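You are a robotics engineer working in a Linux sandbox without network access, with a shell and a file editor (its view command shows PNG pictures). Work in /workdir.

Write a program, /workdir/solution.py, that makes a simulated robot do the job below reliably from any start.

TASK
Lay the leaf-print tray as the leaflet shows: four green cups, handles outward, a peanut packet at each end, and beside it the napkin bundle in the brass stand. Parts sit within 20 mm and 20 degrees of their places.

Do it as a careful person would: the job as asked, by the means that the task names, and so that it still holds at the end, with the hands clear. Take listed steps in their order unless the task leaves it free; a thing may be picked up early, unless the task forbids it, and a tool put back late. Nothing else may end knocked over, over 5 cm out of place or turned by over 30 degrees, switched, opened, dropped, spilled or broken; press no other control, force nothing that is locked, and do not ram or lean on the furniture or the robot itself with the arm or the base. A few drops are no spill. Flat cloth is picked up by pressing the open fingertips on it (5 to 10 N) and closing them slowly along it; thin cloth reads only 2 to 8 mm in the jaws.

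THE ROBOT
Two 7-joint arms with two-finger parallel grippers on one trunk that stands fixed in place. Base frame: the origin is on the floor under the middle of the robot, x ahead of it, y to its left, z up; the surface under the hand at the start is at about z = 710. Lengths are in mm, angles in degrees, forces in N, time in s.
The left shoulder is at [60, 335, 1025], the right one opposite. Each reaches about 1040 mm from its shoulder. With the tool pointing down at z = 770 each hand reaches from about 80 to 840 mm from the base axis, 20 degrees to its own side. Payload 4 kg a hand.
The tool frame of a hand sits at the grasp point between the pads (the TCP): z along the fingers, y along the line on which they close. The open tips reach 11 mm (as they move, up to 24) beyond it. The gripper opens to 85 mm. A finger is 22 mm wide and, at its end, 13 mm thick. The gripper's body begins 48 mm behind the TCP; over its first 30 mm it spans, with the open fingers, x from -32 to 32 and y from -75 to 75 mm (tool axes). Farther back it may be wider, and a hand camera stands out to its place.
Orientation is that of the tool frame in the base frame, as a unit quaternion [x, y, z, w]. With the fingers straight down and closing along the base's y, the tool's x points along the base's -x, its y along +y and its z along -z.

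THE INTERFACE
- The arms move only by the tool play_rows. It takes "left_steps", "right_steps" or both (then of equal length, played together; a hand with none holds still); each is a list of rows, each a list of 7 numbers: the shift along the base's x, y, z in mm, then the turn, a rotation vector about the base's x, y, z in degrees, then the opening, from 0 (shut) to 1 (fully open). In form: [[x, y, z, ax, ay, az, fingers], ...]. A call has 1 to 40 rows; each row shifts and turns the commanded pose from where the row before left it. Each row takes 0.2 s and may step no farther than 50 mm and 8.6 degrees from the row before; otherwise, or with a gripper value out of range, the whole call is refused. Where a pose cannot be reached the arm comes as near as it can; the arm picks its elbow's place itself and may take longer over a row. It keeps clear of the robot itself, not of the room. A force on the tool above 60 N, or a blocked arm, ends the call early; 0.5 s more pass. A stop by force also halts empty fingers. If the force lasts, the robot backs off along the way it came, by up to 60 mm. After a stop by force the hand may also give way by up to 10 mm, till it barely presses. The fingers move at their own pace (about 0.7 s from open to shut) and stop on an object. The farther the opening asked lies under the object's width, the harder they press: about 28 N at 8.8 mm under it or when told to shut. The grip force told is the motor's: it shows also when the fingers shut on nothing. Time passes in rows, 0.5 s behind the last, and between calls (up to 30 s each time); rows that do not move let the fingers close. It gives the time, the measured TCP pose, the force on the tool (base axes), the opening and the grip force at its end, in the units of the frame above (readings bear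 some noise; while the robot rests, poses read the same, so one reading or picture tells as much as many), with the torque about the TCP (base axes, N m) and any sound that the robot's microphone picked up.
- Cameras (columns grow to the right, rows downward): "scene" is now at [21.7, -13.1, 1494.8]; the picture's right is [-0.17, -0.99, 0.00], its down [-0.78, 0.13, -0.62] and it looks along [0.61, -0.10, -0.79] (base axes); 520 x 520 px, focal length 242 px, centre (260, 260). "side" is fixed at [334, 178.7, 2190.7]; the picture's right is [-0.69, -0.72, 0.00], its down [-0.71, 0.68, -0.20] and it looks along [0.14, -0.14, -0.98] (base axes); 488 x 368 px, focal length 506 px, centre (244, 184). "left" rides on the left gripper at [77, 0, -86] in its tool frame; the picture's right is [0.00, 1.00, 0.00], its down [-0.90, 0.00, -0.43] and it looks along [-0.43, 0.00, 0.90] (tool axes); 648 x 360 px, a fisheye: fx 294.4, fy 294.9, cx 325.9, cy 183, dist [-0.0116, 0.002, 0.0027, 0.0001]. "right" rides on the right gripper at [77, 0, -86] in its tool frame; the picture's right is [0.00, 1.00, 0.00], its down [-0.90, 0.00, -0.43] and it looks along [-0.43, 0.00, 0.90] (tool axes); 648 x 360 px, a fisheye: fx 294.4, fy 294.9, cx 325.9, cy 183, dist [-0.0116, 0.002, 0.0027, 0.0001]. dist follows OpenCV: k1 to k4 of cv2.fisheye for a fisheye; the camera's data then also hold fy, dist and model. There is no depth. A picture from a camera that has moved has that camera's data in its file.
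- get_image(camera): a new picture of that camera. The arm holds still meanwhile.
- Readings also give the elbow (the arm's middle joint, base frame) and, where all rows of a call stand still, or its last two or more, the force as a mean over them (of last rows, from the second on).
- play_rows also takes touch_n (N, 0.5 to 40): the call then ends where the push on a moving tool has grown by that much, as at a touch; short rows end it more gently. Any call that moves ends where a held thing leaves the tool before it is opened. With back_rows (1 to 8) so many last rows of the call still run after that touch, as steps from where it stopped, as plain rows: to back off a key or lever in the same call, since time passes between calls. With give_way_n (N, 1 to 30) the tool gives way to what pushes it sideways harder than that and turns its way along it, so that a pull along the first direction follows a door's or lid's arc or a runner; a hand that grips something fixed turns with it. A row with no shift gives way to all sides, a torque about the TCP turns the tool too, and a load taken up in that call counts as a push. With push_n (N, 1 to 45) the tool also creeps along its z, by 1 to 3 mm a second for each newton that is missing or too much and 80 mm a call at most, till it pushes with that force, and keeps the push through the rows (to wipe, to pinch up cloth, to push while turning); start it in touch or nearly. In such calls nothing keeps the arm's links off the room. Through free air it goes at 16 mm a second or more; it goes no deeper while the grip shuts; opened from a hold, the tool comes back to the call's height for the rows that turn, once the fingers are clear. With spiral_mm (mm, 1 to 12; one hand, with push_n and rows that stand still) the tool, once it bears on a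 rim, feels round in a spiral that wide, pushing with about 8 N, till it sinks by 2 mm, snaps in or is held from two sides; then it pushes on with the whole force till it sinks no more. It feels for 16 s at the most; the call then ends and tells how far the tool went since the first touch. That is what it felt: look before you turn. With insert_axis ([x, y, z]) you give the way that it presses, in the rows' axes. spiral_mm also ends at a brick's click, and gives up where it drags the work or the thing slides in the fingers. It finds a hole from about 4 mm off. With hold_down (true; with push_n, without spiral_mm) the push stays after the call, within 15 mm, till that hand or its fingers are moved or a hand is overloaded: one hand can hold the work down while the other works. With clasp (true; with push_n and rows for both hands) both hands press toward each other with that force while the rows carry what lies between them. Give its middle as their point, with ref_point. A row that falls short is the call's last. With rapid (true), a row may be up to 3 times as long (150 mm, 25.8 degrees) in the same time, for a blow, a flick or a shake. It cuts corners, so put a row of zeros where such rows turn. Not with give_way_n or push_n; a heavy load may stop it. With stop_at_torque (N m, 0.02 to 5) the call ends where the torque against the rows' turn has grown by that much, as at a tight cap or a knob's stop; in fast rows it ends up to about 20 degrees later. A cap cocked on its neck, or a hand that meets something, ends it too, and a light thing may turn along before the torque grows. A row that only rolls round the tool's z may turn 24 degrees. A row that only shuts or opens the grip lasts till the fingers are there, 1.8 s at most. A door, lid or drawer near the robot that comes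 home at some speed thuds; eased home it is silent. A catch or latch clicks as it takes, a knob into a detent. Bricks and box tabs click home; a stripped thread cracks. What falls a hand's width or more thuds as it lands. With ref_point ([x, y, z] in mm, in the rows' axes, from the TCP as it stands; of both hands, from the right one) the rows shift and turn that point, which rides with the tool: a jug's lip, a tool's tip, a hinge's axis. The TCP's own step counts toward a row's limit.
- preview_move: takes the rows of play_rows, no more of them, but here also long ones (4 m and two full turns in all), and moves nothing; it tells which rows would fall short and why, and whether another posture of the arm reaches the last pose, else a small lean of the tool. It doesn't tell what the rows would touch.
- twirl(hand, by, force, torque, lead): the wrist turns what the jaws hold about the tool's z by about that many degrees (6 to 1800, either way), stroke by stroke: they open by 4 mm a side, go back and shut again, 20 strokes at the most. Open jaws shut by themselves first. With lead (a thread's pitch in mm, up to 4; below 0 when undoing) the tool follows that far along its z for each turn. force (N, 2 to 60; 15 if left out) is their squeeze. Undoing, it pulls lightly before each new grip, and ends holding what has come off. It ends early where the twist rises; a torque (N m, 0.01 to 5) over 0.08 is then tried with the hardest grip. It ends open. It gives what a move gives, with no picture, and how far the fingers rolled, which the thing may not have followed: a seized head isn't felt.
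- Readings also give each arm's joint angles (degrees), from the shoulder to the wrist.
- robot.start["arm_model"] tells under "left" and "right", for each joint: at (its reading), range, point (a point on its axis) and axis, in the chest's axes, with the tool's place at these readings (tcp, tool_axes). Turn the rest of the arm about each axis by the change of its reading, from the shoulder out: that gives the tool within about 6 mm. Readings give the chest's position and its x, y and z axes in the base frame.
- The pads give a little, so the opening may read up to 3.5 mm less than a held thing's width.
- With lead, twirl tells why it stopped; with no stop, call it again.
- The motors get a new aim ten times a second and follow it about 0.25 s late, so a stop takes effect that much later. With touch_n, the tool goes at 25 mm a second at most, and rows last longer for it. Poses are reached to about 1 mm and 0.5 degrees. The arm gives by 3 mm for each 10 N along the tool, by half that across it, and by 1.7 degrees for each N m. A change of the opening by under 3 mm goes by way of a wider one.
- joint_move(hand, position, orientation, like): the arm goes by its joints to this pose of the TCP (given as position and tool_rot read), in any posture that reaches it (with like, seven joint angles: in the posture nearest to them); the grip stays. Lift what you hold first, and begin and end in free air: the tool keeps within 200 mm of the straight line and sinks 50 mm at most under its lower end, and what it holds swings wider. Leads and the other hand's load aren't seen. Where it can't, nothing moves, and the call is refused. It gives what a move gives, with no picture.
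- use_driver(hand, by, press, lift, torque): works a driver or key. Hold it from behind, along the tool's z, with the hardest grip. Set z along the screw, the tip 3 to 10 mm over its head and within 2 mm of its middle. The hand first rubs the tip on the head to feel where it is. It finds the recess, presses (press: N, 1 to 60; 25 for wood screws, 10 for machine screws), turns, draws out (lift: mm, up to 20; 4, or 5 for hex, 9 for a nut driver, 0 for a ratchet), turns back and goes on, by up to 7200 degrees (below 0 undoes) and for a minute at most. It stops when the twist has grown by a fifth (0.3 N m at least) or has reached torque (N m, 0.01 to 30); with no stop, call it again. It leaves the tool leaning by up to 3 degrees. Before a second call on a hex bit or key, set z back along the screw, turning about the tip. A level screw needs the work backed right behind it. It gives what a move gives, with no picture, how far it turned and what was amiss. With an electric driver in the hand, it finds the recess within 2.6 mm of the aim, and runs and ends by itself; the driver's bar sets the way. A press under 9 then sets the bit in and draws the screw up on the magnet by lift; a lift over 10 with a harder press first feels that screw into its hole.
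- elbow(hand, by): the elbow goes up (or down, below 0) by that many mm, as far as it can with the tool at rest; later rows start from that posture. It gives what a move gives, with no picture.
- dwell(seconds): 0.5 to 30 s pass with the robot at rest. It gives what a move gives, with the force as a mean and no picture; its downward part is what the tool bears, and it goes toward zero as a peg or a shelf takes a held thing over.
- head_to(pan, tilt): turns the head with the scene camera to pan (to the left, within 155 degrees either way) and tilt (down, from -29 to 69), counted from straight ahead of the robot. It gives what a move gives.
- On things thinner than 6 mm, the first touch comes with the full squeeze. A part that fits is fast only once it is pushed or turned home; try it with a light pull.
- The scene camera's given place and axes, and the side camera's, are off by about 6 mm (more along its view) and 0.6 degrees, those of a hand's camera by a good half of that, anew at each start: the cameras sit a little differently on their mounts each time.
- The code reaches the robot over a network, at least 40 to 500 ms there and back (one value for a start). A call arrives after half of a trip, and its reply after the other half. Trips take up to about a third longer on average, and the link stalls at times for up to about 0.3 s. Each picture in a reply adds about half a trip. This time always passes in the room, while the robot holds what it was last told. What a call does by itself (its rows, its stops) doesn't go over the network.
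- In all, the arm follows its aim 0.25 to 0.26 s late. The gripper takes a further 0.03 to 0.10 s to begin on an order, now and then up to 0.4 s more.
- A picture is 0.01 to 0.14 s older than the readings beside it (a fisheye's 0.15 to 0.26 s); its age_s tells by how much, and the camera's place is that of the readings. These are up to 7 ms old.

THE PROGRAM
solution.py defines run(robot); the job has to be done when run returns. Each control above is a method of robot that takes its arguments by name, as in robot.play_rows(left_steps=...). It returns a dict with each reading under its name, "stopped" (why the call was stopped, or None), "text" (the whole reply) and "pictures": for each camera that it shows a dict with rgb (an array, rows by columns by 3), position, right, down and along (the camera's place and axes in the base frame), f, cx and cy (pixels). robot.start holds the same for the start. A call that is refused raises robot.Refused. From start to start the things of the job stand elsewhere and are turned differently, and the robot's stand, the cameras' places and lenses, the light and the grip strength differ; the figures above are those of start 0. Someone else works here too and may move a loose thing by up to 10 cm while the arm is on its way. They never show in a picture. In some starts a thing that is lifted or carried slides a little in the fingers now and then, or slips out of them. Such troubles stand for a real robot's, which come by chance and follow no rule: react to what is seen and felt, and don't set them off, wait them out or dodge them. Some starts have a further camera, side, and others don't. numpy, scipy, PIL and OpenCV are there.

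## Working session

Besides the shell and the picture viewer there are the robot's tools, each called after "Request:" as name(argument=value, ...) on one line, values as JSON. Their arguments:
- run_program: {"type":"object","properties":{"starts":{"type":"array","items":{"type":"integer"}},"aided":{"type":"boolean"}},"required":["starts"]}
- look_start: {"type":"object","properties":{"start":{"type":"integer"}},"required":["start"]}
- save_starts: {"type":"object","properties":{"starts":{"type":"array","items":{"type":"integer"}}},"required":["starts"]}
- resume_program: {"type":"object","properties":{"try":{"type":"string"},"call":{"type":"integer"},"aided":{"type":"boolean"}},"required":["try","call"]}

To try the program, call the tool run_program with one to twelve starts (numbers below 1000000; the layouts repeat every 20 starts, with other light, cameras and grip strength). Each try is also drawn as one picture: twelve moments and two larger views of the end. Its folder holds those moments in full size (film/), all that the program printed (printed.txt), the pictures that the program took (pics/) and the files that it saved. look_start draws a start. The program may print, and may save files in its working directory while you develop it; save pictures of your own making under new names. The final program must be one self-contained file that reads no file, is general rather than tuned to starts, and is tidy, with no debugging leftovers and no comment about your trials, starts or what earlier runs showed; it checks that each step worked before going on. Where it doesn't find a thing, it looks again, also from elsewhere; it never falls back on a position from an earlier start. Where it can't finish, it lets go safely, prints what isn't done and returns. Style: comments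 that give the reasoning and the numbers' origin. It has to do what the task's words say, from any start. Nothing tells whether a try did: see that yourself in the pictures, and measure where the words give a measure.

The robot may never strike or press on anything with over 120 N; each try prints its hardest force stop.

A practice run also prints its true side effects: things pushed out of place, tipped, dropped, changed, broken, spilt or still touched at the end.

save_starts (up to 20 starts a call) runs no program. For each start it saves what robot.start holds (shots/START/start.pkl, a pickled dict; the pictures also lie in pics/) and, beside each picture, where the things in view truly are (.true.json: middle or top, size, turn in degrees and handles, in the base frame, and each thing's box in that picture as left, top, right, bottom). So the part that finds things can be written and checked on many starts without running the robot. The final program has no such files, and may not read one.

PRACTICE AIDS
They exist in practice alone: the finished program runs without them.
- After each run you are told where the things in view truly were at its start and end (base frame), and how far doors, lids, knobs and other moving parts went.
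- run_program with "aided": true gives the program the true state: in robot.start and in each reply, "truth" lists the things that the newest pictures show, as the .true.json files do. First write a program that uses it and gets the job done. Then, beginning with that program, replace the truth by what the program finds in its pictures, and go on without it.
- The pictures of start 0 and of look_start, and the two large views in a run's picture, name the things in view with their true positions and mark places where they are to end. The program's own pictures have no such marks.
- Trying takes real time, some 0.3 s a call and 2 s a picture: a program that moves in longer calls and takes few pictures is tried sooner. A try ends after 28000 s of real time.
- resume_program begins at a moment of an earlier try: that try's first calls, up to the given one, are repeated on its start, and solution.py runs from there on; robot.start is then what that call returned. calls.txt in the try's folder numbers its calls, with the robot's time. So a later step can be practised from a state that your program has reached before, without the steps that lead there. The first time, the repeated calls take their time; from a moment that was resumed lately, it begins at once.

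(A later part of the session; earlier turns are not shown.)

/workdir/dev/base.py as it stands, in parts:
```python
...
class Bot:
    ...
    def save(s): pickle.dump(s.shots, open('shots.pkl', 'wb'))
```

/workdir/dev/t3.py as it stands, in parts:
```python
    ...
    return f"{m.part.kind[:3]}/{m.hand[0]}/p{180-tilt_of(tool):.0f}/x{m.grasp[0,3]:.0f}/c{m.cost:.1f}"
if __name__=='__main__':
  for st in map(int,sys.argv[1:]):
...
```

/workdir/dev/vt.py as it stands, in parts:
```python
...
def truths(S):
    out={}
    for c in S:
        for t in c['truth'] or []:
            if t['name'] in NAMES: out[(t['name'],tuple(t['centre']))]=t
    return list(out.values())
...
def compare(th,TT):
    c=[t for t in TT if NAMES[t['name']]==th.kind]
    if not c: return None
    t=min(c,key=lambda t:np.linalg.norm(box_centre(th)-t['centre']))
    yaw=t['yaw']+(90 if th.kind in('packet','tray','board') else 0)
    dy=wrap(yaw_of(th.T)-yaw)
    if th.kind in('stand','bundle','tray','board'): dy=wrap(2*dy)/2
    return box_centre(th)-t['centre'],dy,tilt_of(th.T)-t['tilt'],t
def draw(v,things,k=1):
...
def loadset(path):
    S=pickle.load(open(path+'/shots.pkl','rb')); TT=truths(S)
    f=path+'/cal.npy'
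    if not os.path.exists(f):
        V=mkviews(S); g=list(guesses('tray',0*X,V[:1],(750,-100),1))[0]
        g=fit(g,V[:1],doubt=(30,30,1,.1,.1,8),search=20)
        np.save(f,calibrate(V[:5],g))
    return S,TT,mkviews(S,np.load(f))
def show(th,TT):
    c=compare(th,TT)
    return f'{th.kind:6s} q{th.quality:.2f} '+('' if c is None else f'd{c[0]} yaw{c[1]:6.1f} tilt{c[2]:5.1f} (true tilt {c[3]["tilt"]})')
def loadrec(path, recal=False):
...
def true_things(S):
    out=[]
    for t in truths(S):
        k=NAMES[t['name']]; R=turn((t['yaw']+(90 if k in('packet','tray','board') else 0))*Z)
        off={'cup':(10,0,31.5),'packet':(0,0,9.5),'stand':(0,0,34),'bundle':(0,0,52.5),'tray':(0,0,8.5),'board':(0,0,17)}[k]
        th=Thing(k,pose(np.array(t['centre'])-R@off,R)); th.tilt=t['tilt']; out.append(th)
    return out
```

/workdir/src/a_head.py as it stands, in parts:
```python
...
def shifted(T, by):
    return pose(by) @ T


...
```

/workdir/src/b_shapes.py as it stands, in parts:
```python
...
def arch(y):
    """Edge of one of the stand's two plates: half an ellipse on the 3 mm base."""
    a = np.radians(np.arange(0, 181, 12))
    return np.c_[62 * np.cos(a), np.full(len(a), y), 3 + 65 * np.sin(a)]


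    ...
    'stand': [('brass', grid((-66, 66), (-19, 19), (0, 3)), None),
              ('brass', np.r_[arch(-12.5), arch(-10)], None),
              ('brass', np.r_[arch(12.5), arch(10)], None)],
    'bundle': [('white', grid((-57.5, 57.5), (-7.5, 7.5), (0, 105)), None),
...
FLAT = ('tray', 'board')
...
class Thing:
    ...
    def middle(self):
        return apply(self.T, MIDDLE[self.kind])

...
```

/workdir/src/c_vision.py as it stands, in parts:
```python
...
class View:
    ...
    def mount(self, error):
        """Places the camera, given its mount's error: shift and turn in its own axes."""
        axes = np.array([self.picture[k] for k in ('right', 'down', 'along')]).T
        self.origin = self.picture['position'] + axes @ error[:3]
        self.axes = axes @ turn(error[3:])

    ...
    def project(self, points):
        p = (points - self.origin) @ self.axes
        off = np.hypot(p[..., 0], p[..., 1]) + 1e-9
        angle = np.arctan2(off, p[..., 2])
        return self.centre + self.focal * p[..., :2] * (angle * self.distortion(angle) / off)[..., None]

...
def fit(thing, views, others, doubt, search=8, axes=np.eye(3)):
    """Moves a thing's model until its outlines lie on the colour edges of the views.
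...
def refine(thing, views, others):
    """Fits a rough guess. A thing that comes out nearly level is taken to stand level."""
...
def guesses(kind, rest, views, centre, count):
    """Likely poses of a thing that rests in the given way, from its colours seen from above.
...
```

View /workdir/tmp/a.png

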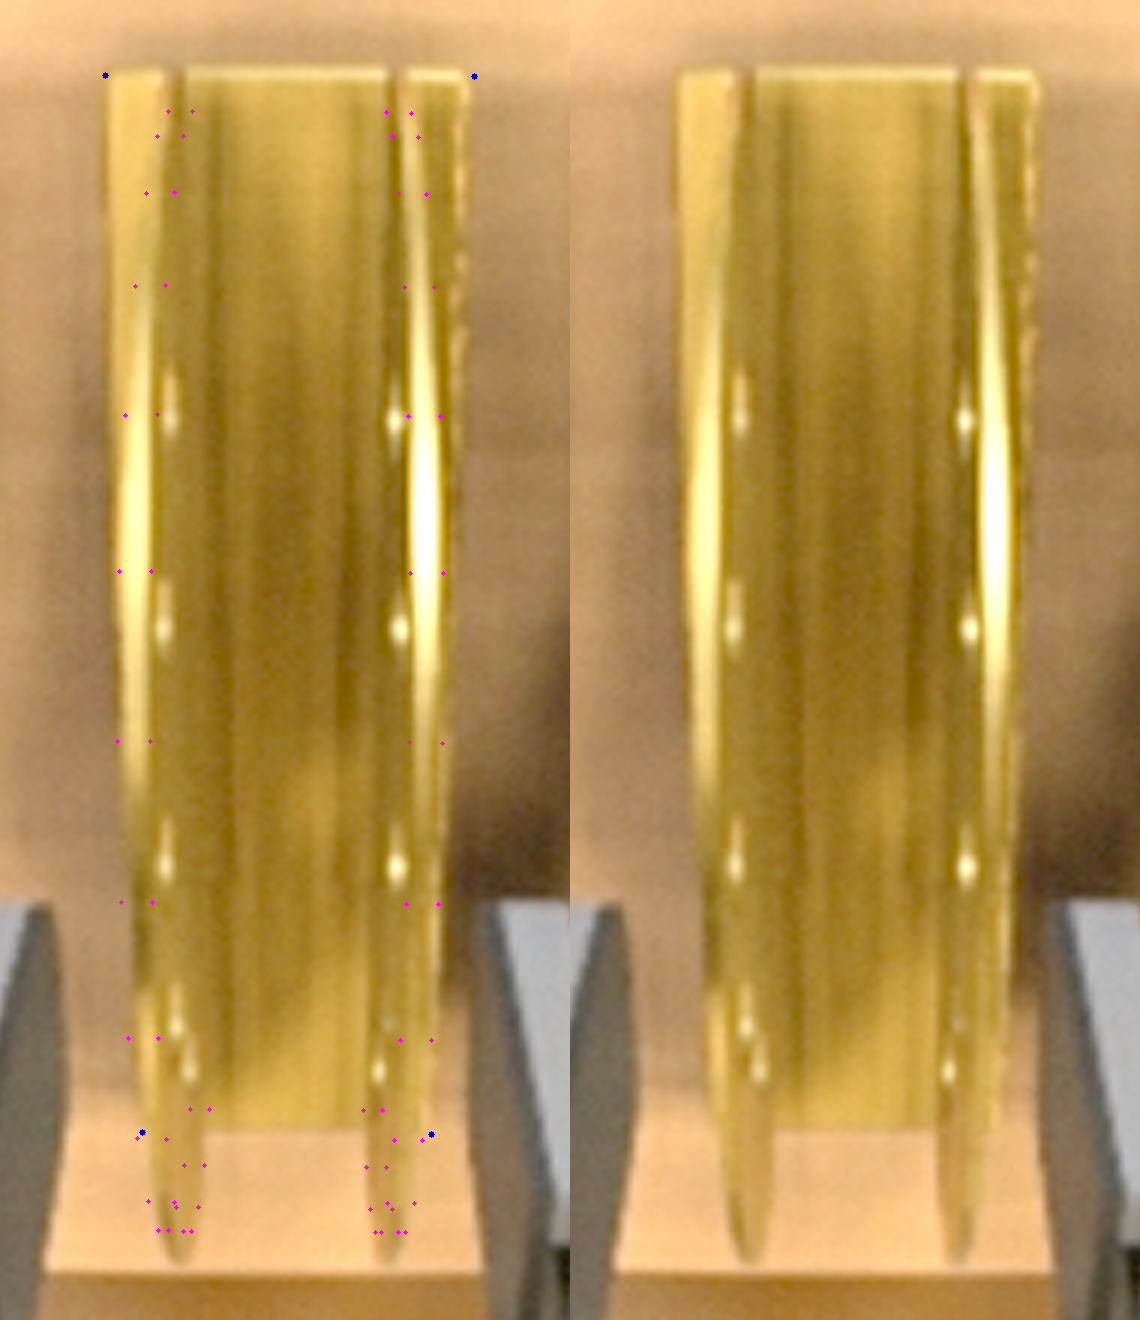

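```bash
cd /workdir; cat > tmp/v.py <<'EOF'
exec(open('dev/vt.py').read())
ims=[]
for run,i in (('011_start0',15),('011_start1',9),('011_start1',21),('011_start5',9),('011_start5',18),('011_start0',40)):
    R,S,V=loadrec('runs/'+run); v=V[i]; tcp=S[i]['tcp'][0]
    th=min([t for t in true_things([S[i]]) if t.kind=='cup'],key=lambda t:np.linalg.norm(t.middle-tcp))
    ims.append(draw(v,[th],2)[150:,330:970])
Image.fromarray(np.vstack([np.hstack(ims[:3]),np.hstack(ims[3:])])).resize((1600,950)).save('tmp/a.png')
EOF
python3 tmp/v.py
```

```text
(no output)
```

View /workdir/tmp/a.png

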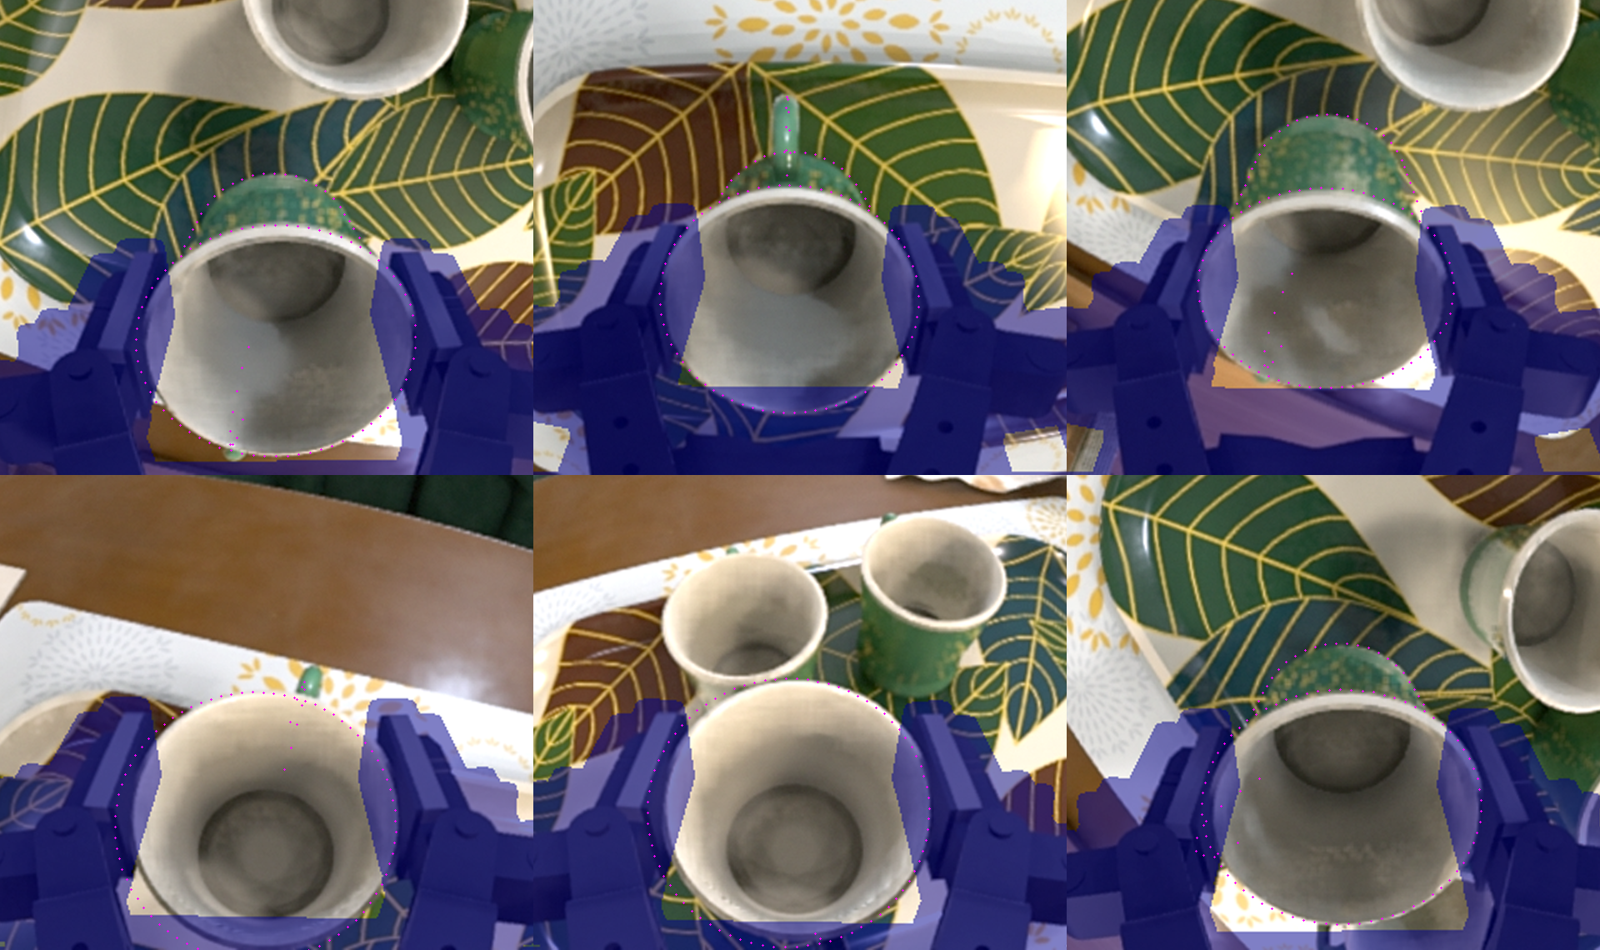

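```bash
cd /workdir; python3 - <<'EOF'
import re
s=open('src/b_shapes.py').read()
s=s.replace("np.c_[62 * np.cos(a)","np.c_[66 * np.cos(a)").replace("arch(-12.5), arch(-10)","arch(-12), arch(-9.5)").replace("arch(12.5), arch(10)","arch(12), arch(9.5)")
open('src/b_shapes.py','w').write(s)
EOF
cat > tmp/v.py <<'EOF'
exec(open('dev/vt.py').read())
ims=[]
for run,i in (('011_start5',31),('011_start14',38),('011_start14',20),('011_start0',42)):
    R,S,V=loadrec('runs/'+run); v=V[i]
    T=true_things([S[i]]); th=[t for t in T if t.kind=='stand'][0]
    f=fit(th,[v],[t for t in T if t.kind not in FLAT],(3,3,.2,.3,.3,3),6); print(show(f,truths([S[i]])))
    c=(v.project(th.middle)*3).astype(int)
    a=draw(v,[th],3); b=np.dstack([cv2.resize(v.colours['brass']*255,None,fx=3,fy=3)]*3).astype(np.uint8)
    y0=max(0,c[1]-280); ims.append(np.vstack([x[y0:y0+520,c[0]-200:c[0]+200] for x in (a,b)]))
Image.fromarray(np.hstack(ims)).save('tmp/a.png')
EOF
python3 tmp/v.py
```

```text
stand  q0.31 d[ 0.2 -1.5 -0. ] yaw   1.2 tilt  0.0 (true tilt 0)
stand  q0.30 d[ 1.2  1.7 -0. ] yaw  -0.0 tilt  0.0 (true tilt 0)
stand  q0.37 d[ 0.3  1.9 -0. ] yaw   2.3 tilt  0.0 (true tilt 0)
stand  q0.33 d[ 1.3 -0.9 -0. ] yaw  -0.2 tilt  0.0 (true tilt 0)
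```

View /workdir/tmp/a.png

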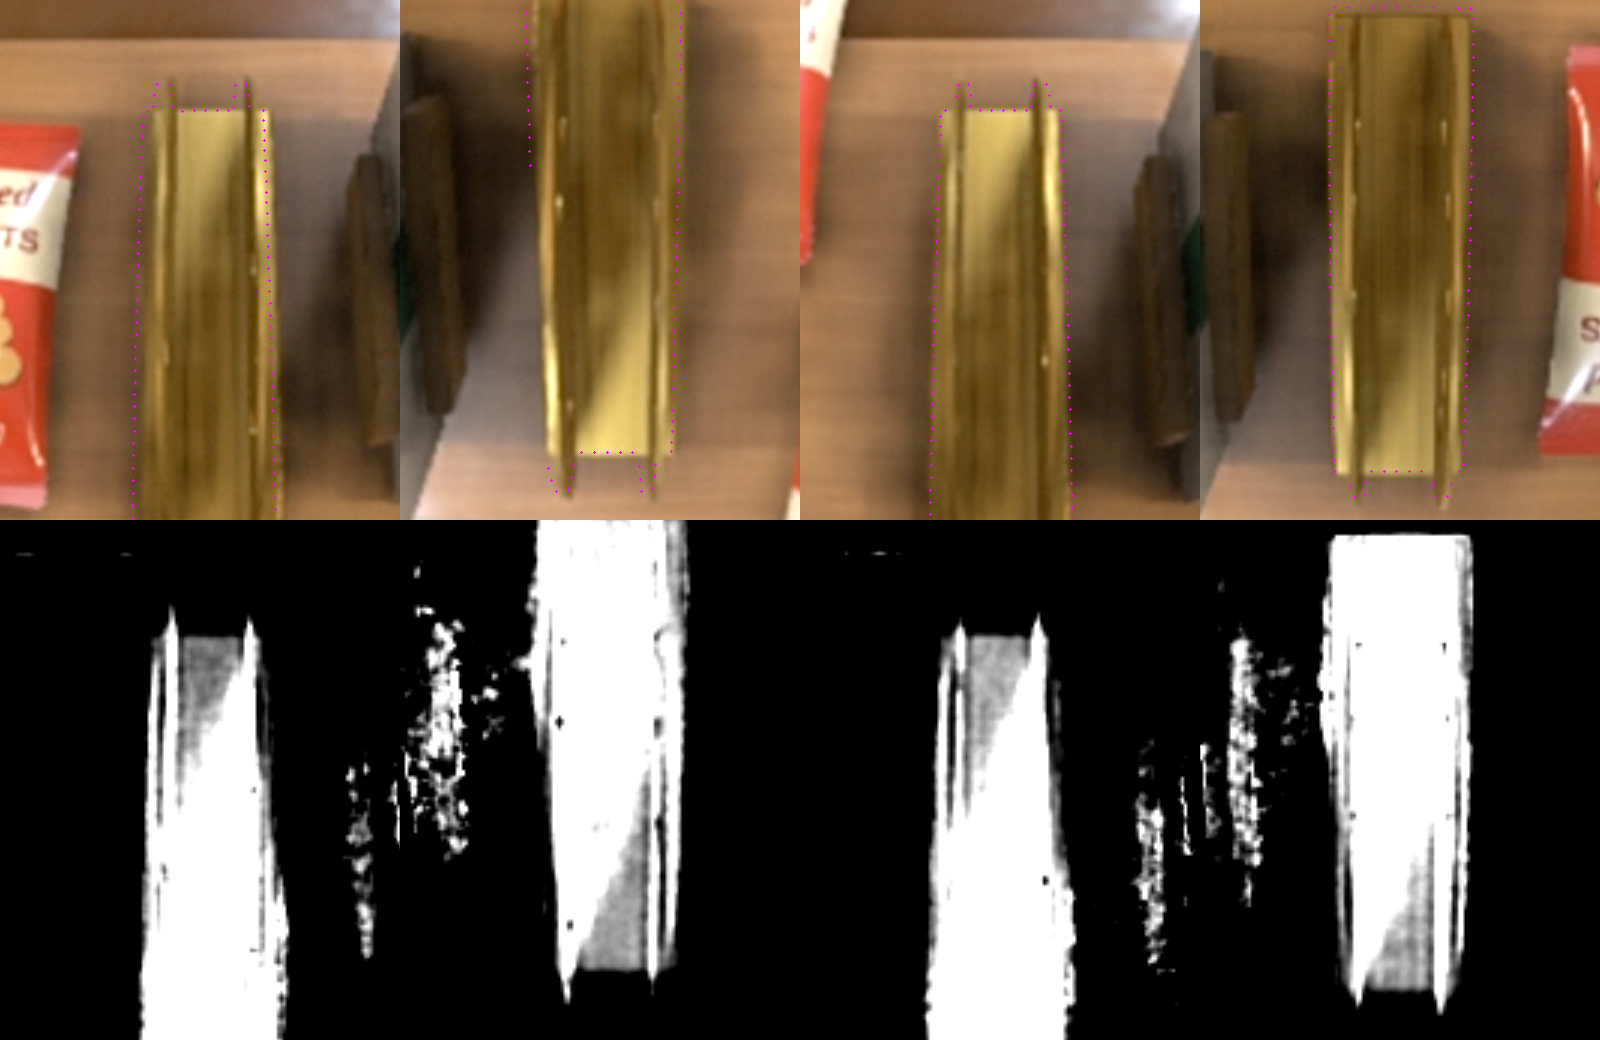

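```bash
cd /workdir; cat > dev/t9.py <<'EOF'
exec(open('dev/vt.py').read())
CASES=[]
for run in ('011_start5','011_start14','011_start0','011_start1'):
    R,S,V=loadrec('runs/'+run)
    for i,c in enumerate(S):
        T=true_things([c]); th=[t for t in T if t.kind=='stand']
        if th and np.linalg.norm(th[0].middle-c['position'])<290 and abs(th[0].middle-c['tcp'][0])[1]<10:
            CASES.append((run,i,V[i],th[0],[t for t in T if t.kind not in FLAT],truths([c])))
SETS=[]
for p in sorted(glob.glob('runs/009_start*')):
    S,TT,V=loadset(p); SETS.append((p,V[1:8],true_things(S),TT))
for run in ('011_start5','011_start14','011_start0','011_start1'):
    R,S,V=loadrec('runs/'+run); SETS.append((run,V[1:8],true_things(S[1:8]),truths(S[1:8])))
def ev():
    for run,i,v,th,oth,TT in CASES:
        o=[]
        for dy in (-2.5,2.5):
            f=fit(Thing('stand',shifted(th.T,(1,dy,0))),[v],oth,(3,3,.2,.3,.3,3),6); c=compare(f,TT); o.append(f'q{f.quality:.2f} {c[0][:2]} {c[1]:.1f}')
        print(run,i,o)
    for p,V,T,TT in SETS:
        th=[t for t in T if t.kind=='stand'][0]; oth=[t for t in T if t.kind in('cup','bundle')]
        G=[refine(g,V,oth) for g in guesses('stand',0*X,V,th.middle[:2],4)]
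        print(p,show(G[0],TT),[round(g.quality,2) for g in G[1:]])
if __name__=='__main__':
    ev()
    _e=edges_near
    class W: pass
    def edges_near(view,mask,colour,*a):
        if colour!='brass': return _e(view,mask,colour,*a)
        if not hasattr(view,'w'):
            w=view.w=W(); w.project=view.project; w.colours=view.colours
            r=cv2.GaussianBlur(view.rgb,(0,0),0.7)+0.005; c=r/r.sum(2,keepdims=True)
            w.rgb=np.ascontiguousarray((c-c.mean(2,keepdims=True)*K).astype(np.float32))
        return _e(view.w,mask,colour,*a)
    for K in (1.0,):
        print('K',K); ev()
EOF
python3 dev/t9.py
```

```text
011_start5 31 ['q0.32 [ 0.7 -1.8] 0.7', 'q0.30 [ 0.8 -1.3] 1.4']
011_start5 37 ['q0.49 [-0.5 -2. ] -0.5', 'q0.50 [-0.5 -2. ] -0.5']
011_start5 43 ['q0.29 [ 0.9 -1.3] 1.6', 'q0.31 [ 0.8 -0.8] 2.2']
011_start14 20 ['q0.37 [0.4 1.8] 2.2', 'q0.38 [0.4 2. ] 2.4']
011_start14 26 ['q0.48 [-0.4  1.1] -0.4', 'q0.47 [-0.4  1.2] -0.3']
011_start14 32 ['q0.39 [0.3 1.7] 2.2', 'q0.40 [0.3 2. ] 2.4']
011_start14 38 ['q0.29 [1.7 1.7] 0.1', 'q0.29 [1.8 2.1] 0.6']
011_start0 33 ['q0.60 [ 0.5 -0.7] -0.1', 'q0.58 [ 0.5 -0.6] -0.1']
011_start0 42 ['q0.33 [ 1.5 -1.6] -1.1', 'q0.34 [ 1.5 -0.8] -0.1']
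011_start0 48 ['q0.54 [ 0.3 -0.5] -0.3', 'q0.54 [ 0.3 -0.4] -0.3']
011_start0 54 ['q0.55 [ 0.2 -0.4] -0.2', 'q0.55 [ 0.2 -0.3] -0.2']
011_start1 26 ['q0.54 [-2.   0.3] -0.3', 'q0.54 [-2.1  0.4] -0.3']
011_start1 32 ['q0.42 [-1.1  0.6] 0.1', 'q0.42 [-1.1  0.8] 0.2']
011_start1 38 ['q0.49 [-2.1 -0. ] -0.2', 'q0.50 [-2.2  0. ] -0.2']
runs/009_start21 stand  q0.66 d[-2.  -1.7 -1.8] yaw   0.5 tilt  0.0 (true tilt 0) [np.float64(0.66), np.float64(0.66), np.float64(0.33)]
runs/009_start22 stand  q0.57 d[-1.9  0.6 -3.2] yaw   1.2 tilt  0.0 (true tilt 0) [np.float64(0.57), np.float64(0.4), np.float64(0.29)]
runs/009_start25 stand  q0.58 d[ 0.2 -0.8 -1.8] yaw   0.3 tilt  0.0 (true tilt 0) [np.float64(0.58), np.float64(0.58), np.float64(0.25)]
runs/009_start27 stand  q0.55 d[ 2.5  1.4 -2.3] yaw   0.7 tilt  0.0 (true tilt 0) [np.float64(0.55), np.float64(0.55), np.float64(0.2)]
runs/009_start29 stand  q0.68 d[-2.   0.1 -1. ] yaw  -0.4 tilt  0.0 (true tilt 0) [np.float64(0.68), np.float64(0.68), np.float64(0.24)]
runs/009_start31 stand  q0.54 d[-0.2 -0.8 -2.6] yaw   1.1 tilt  0.0 (true tilt 0) [np.float64(0.54), np.float64(0.24), np.float64(0.17)]
011_start5 stand  q0.63 d[ 0.4 -1.4 -2.5] yaw  -0.1 tilt  0.0 (true tilt 0) [np.float64(0.63), np.float64(0.63), np.float64(0.11)]
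011_start14 stand  q0.60 d[ 0.3  1.5 -1.4] yaw  -0.5 tilt  0.0 (true tilt 0) [np.float64(0.61), np.float64(0.61), np.float64(0.11)]
011_start0 stand  q0.62 d[ 0.7 -0.  -1.5] yaw   0.1 tilt  0.0 (true tilt 0) [np.float64(0.62), np.float64(0.62), np.float64(0.16)]
011_start1 stand  q0.61 d[-1.6  0.9 -1.4] yaw  -0.1 tilt  0.0 (true tilt 0) [np.float64(0.02), np.float64(0.01), np.float64(0.03)]
K 1.0
011_start5 31 ['q0.23 [ 0.5 -2. ] 0.3', 'q0.20 [ 0.9 -0.3] 2.6']
011_start5 37 ['q0.36 [-0.8 -1.2] -0.4', 'q0.36 [-0.8 -1.1] -0.4']
011_start5 43 ['q0.20 [ 0.9 -1.1] 1.4', 'q0.21 [1.3 0. ] 2.7']
011_start14 20 ['q0.23 [0.2 3.4] 2.6', 'q0.24 [0.2 3.8] 2.6']
011_start14 26 ['q0.27 [-0.5  1.4] 0.3', 'q0.28 [-0.6  1.6] 0.3']
011_start14 32 ['q0.23 [0.1 3.2] 2.4', 'q0.24 [0.2 3.8] 2.5']
011_start14 38 ['q0.22 [1.  1.4] -0.4', 'q0.21 [0.9 1.7] -0.4']
011_start0 33 ['q0.37 [ 0.2 -0.1] 0.1', 'q0.37 [0.2 0. ] 0.1']
011_start0 42 ['q0.26 [ 1.3 -0.1] 0.4', 'q0.25 [1.4 0.2] 0.7']
011_start0 48 ['q0.35 [-0.4 -0.3] 0.5', 'q0.34 [-0.4  0.1] 0.1']
011_start0 54 ['q0.38 [ 1.1 -0.2] 0.7', 'q0.38 [1.1 0. ] 0.5']
011_start1 26 ['q0.36 [-2.2  1. ] -0.0', 'q0.36 [-2.3  1.1] -0.0']
011_start1 32 ['q0.32 [-1.2  1. ] -0.1', 'q0.32 [-1.2  1.3] -0.1']
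011_start1 38 ['q0.35 [-2.3  0.6] -0.1', 'q0.36 [-2.3  0.7] -0.2']
runs/009_start21 stand  q0.60 d[-2.3 -1.1 -3.6] yaw  -0.1 tilt  0.0 (true tilt 0) [np.float64(0.6), np.float64(0.6), np.float64(0.26)]
runs/009_start22 stand  q0.54 d[-2.2  1.2 -5.1] yaw   0.4 tilt  0.0 (true tilt 0) [np.float64(0.54), np.float64(0.54), np.float64(0.24)]
runs/009_start25 stand  q0.54 d[-0.1 -0.4 -3.6] yaw  -0.1 tilt  0.0 (true tilt 0) [np.float64(0.55), np.float64(0.55), np.float64(0.16)]
runs/009_start27 stand  q0.52 d[ 2.   2.1 -4. ] yaw   0.6 tilt  0.0 (true tilt 0) [np.float64(0.52), np.float64(0.18), np.float64(0.15)]
runs/009_start29 stand  q0.59 d[-2.4  0.8 -2.8] yaw  -0.9 tilt  0.0 (true tilt 0) [np.float64(0.59), np.float64(0.59), np.float64(0.17)]
runs/009_start31 stand  q0.50 d[-0.6 -0.  -5. ] yaw   0.3 tilt  0.0 (true tilt 0) [np.float64(0.5), np.float64(0.23), np.float64(0.31)]
011_start5 stand  q0.57 d[ 0.2 -1.2 -4.3] yaw  -0.2 tilt  0.0 (true tilt 0) [np.float64(0.57), np.float64(0.57), np.float64(0.12)]
011_start14 stand  q0.55 d[-0.1  1.9 -2.7] yaw  -0.7 tilt  0.0 (true tilt 0) [np.float64(0.55), np.float64(0.55), np.float64(0.11)]
011_start0 stand  q0.55 d[ 0.4  0.3 -3.2] yaw  -0.4 tilt  0.0 (true tilt 0) [np.float64(0.55), np.float64(0.55), np.float64(0.13)]
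011_start1 stand  q0.53 d[-1.9  1.1 -2.7] yaw   0.0 tilt  0.0 (true tilt 0) [np.float64(0.02), np.float64(0.13), np.float64(0.02)]
```

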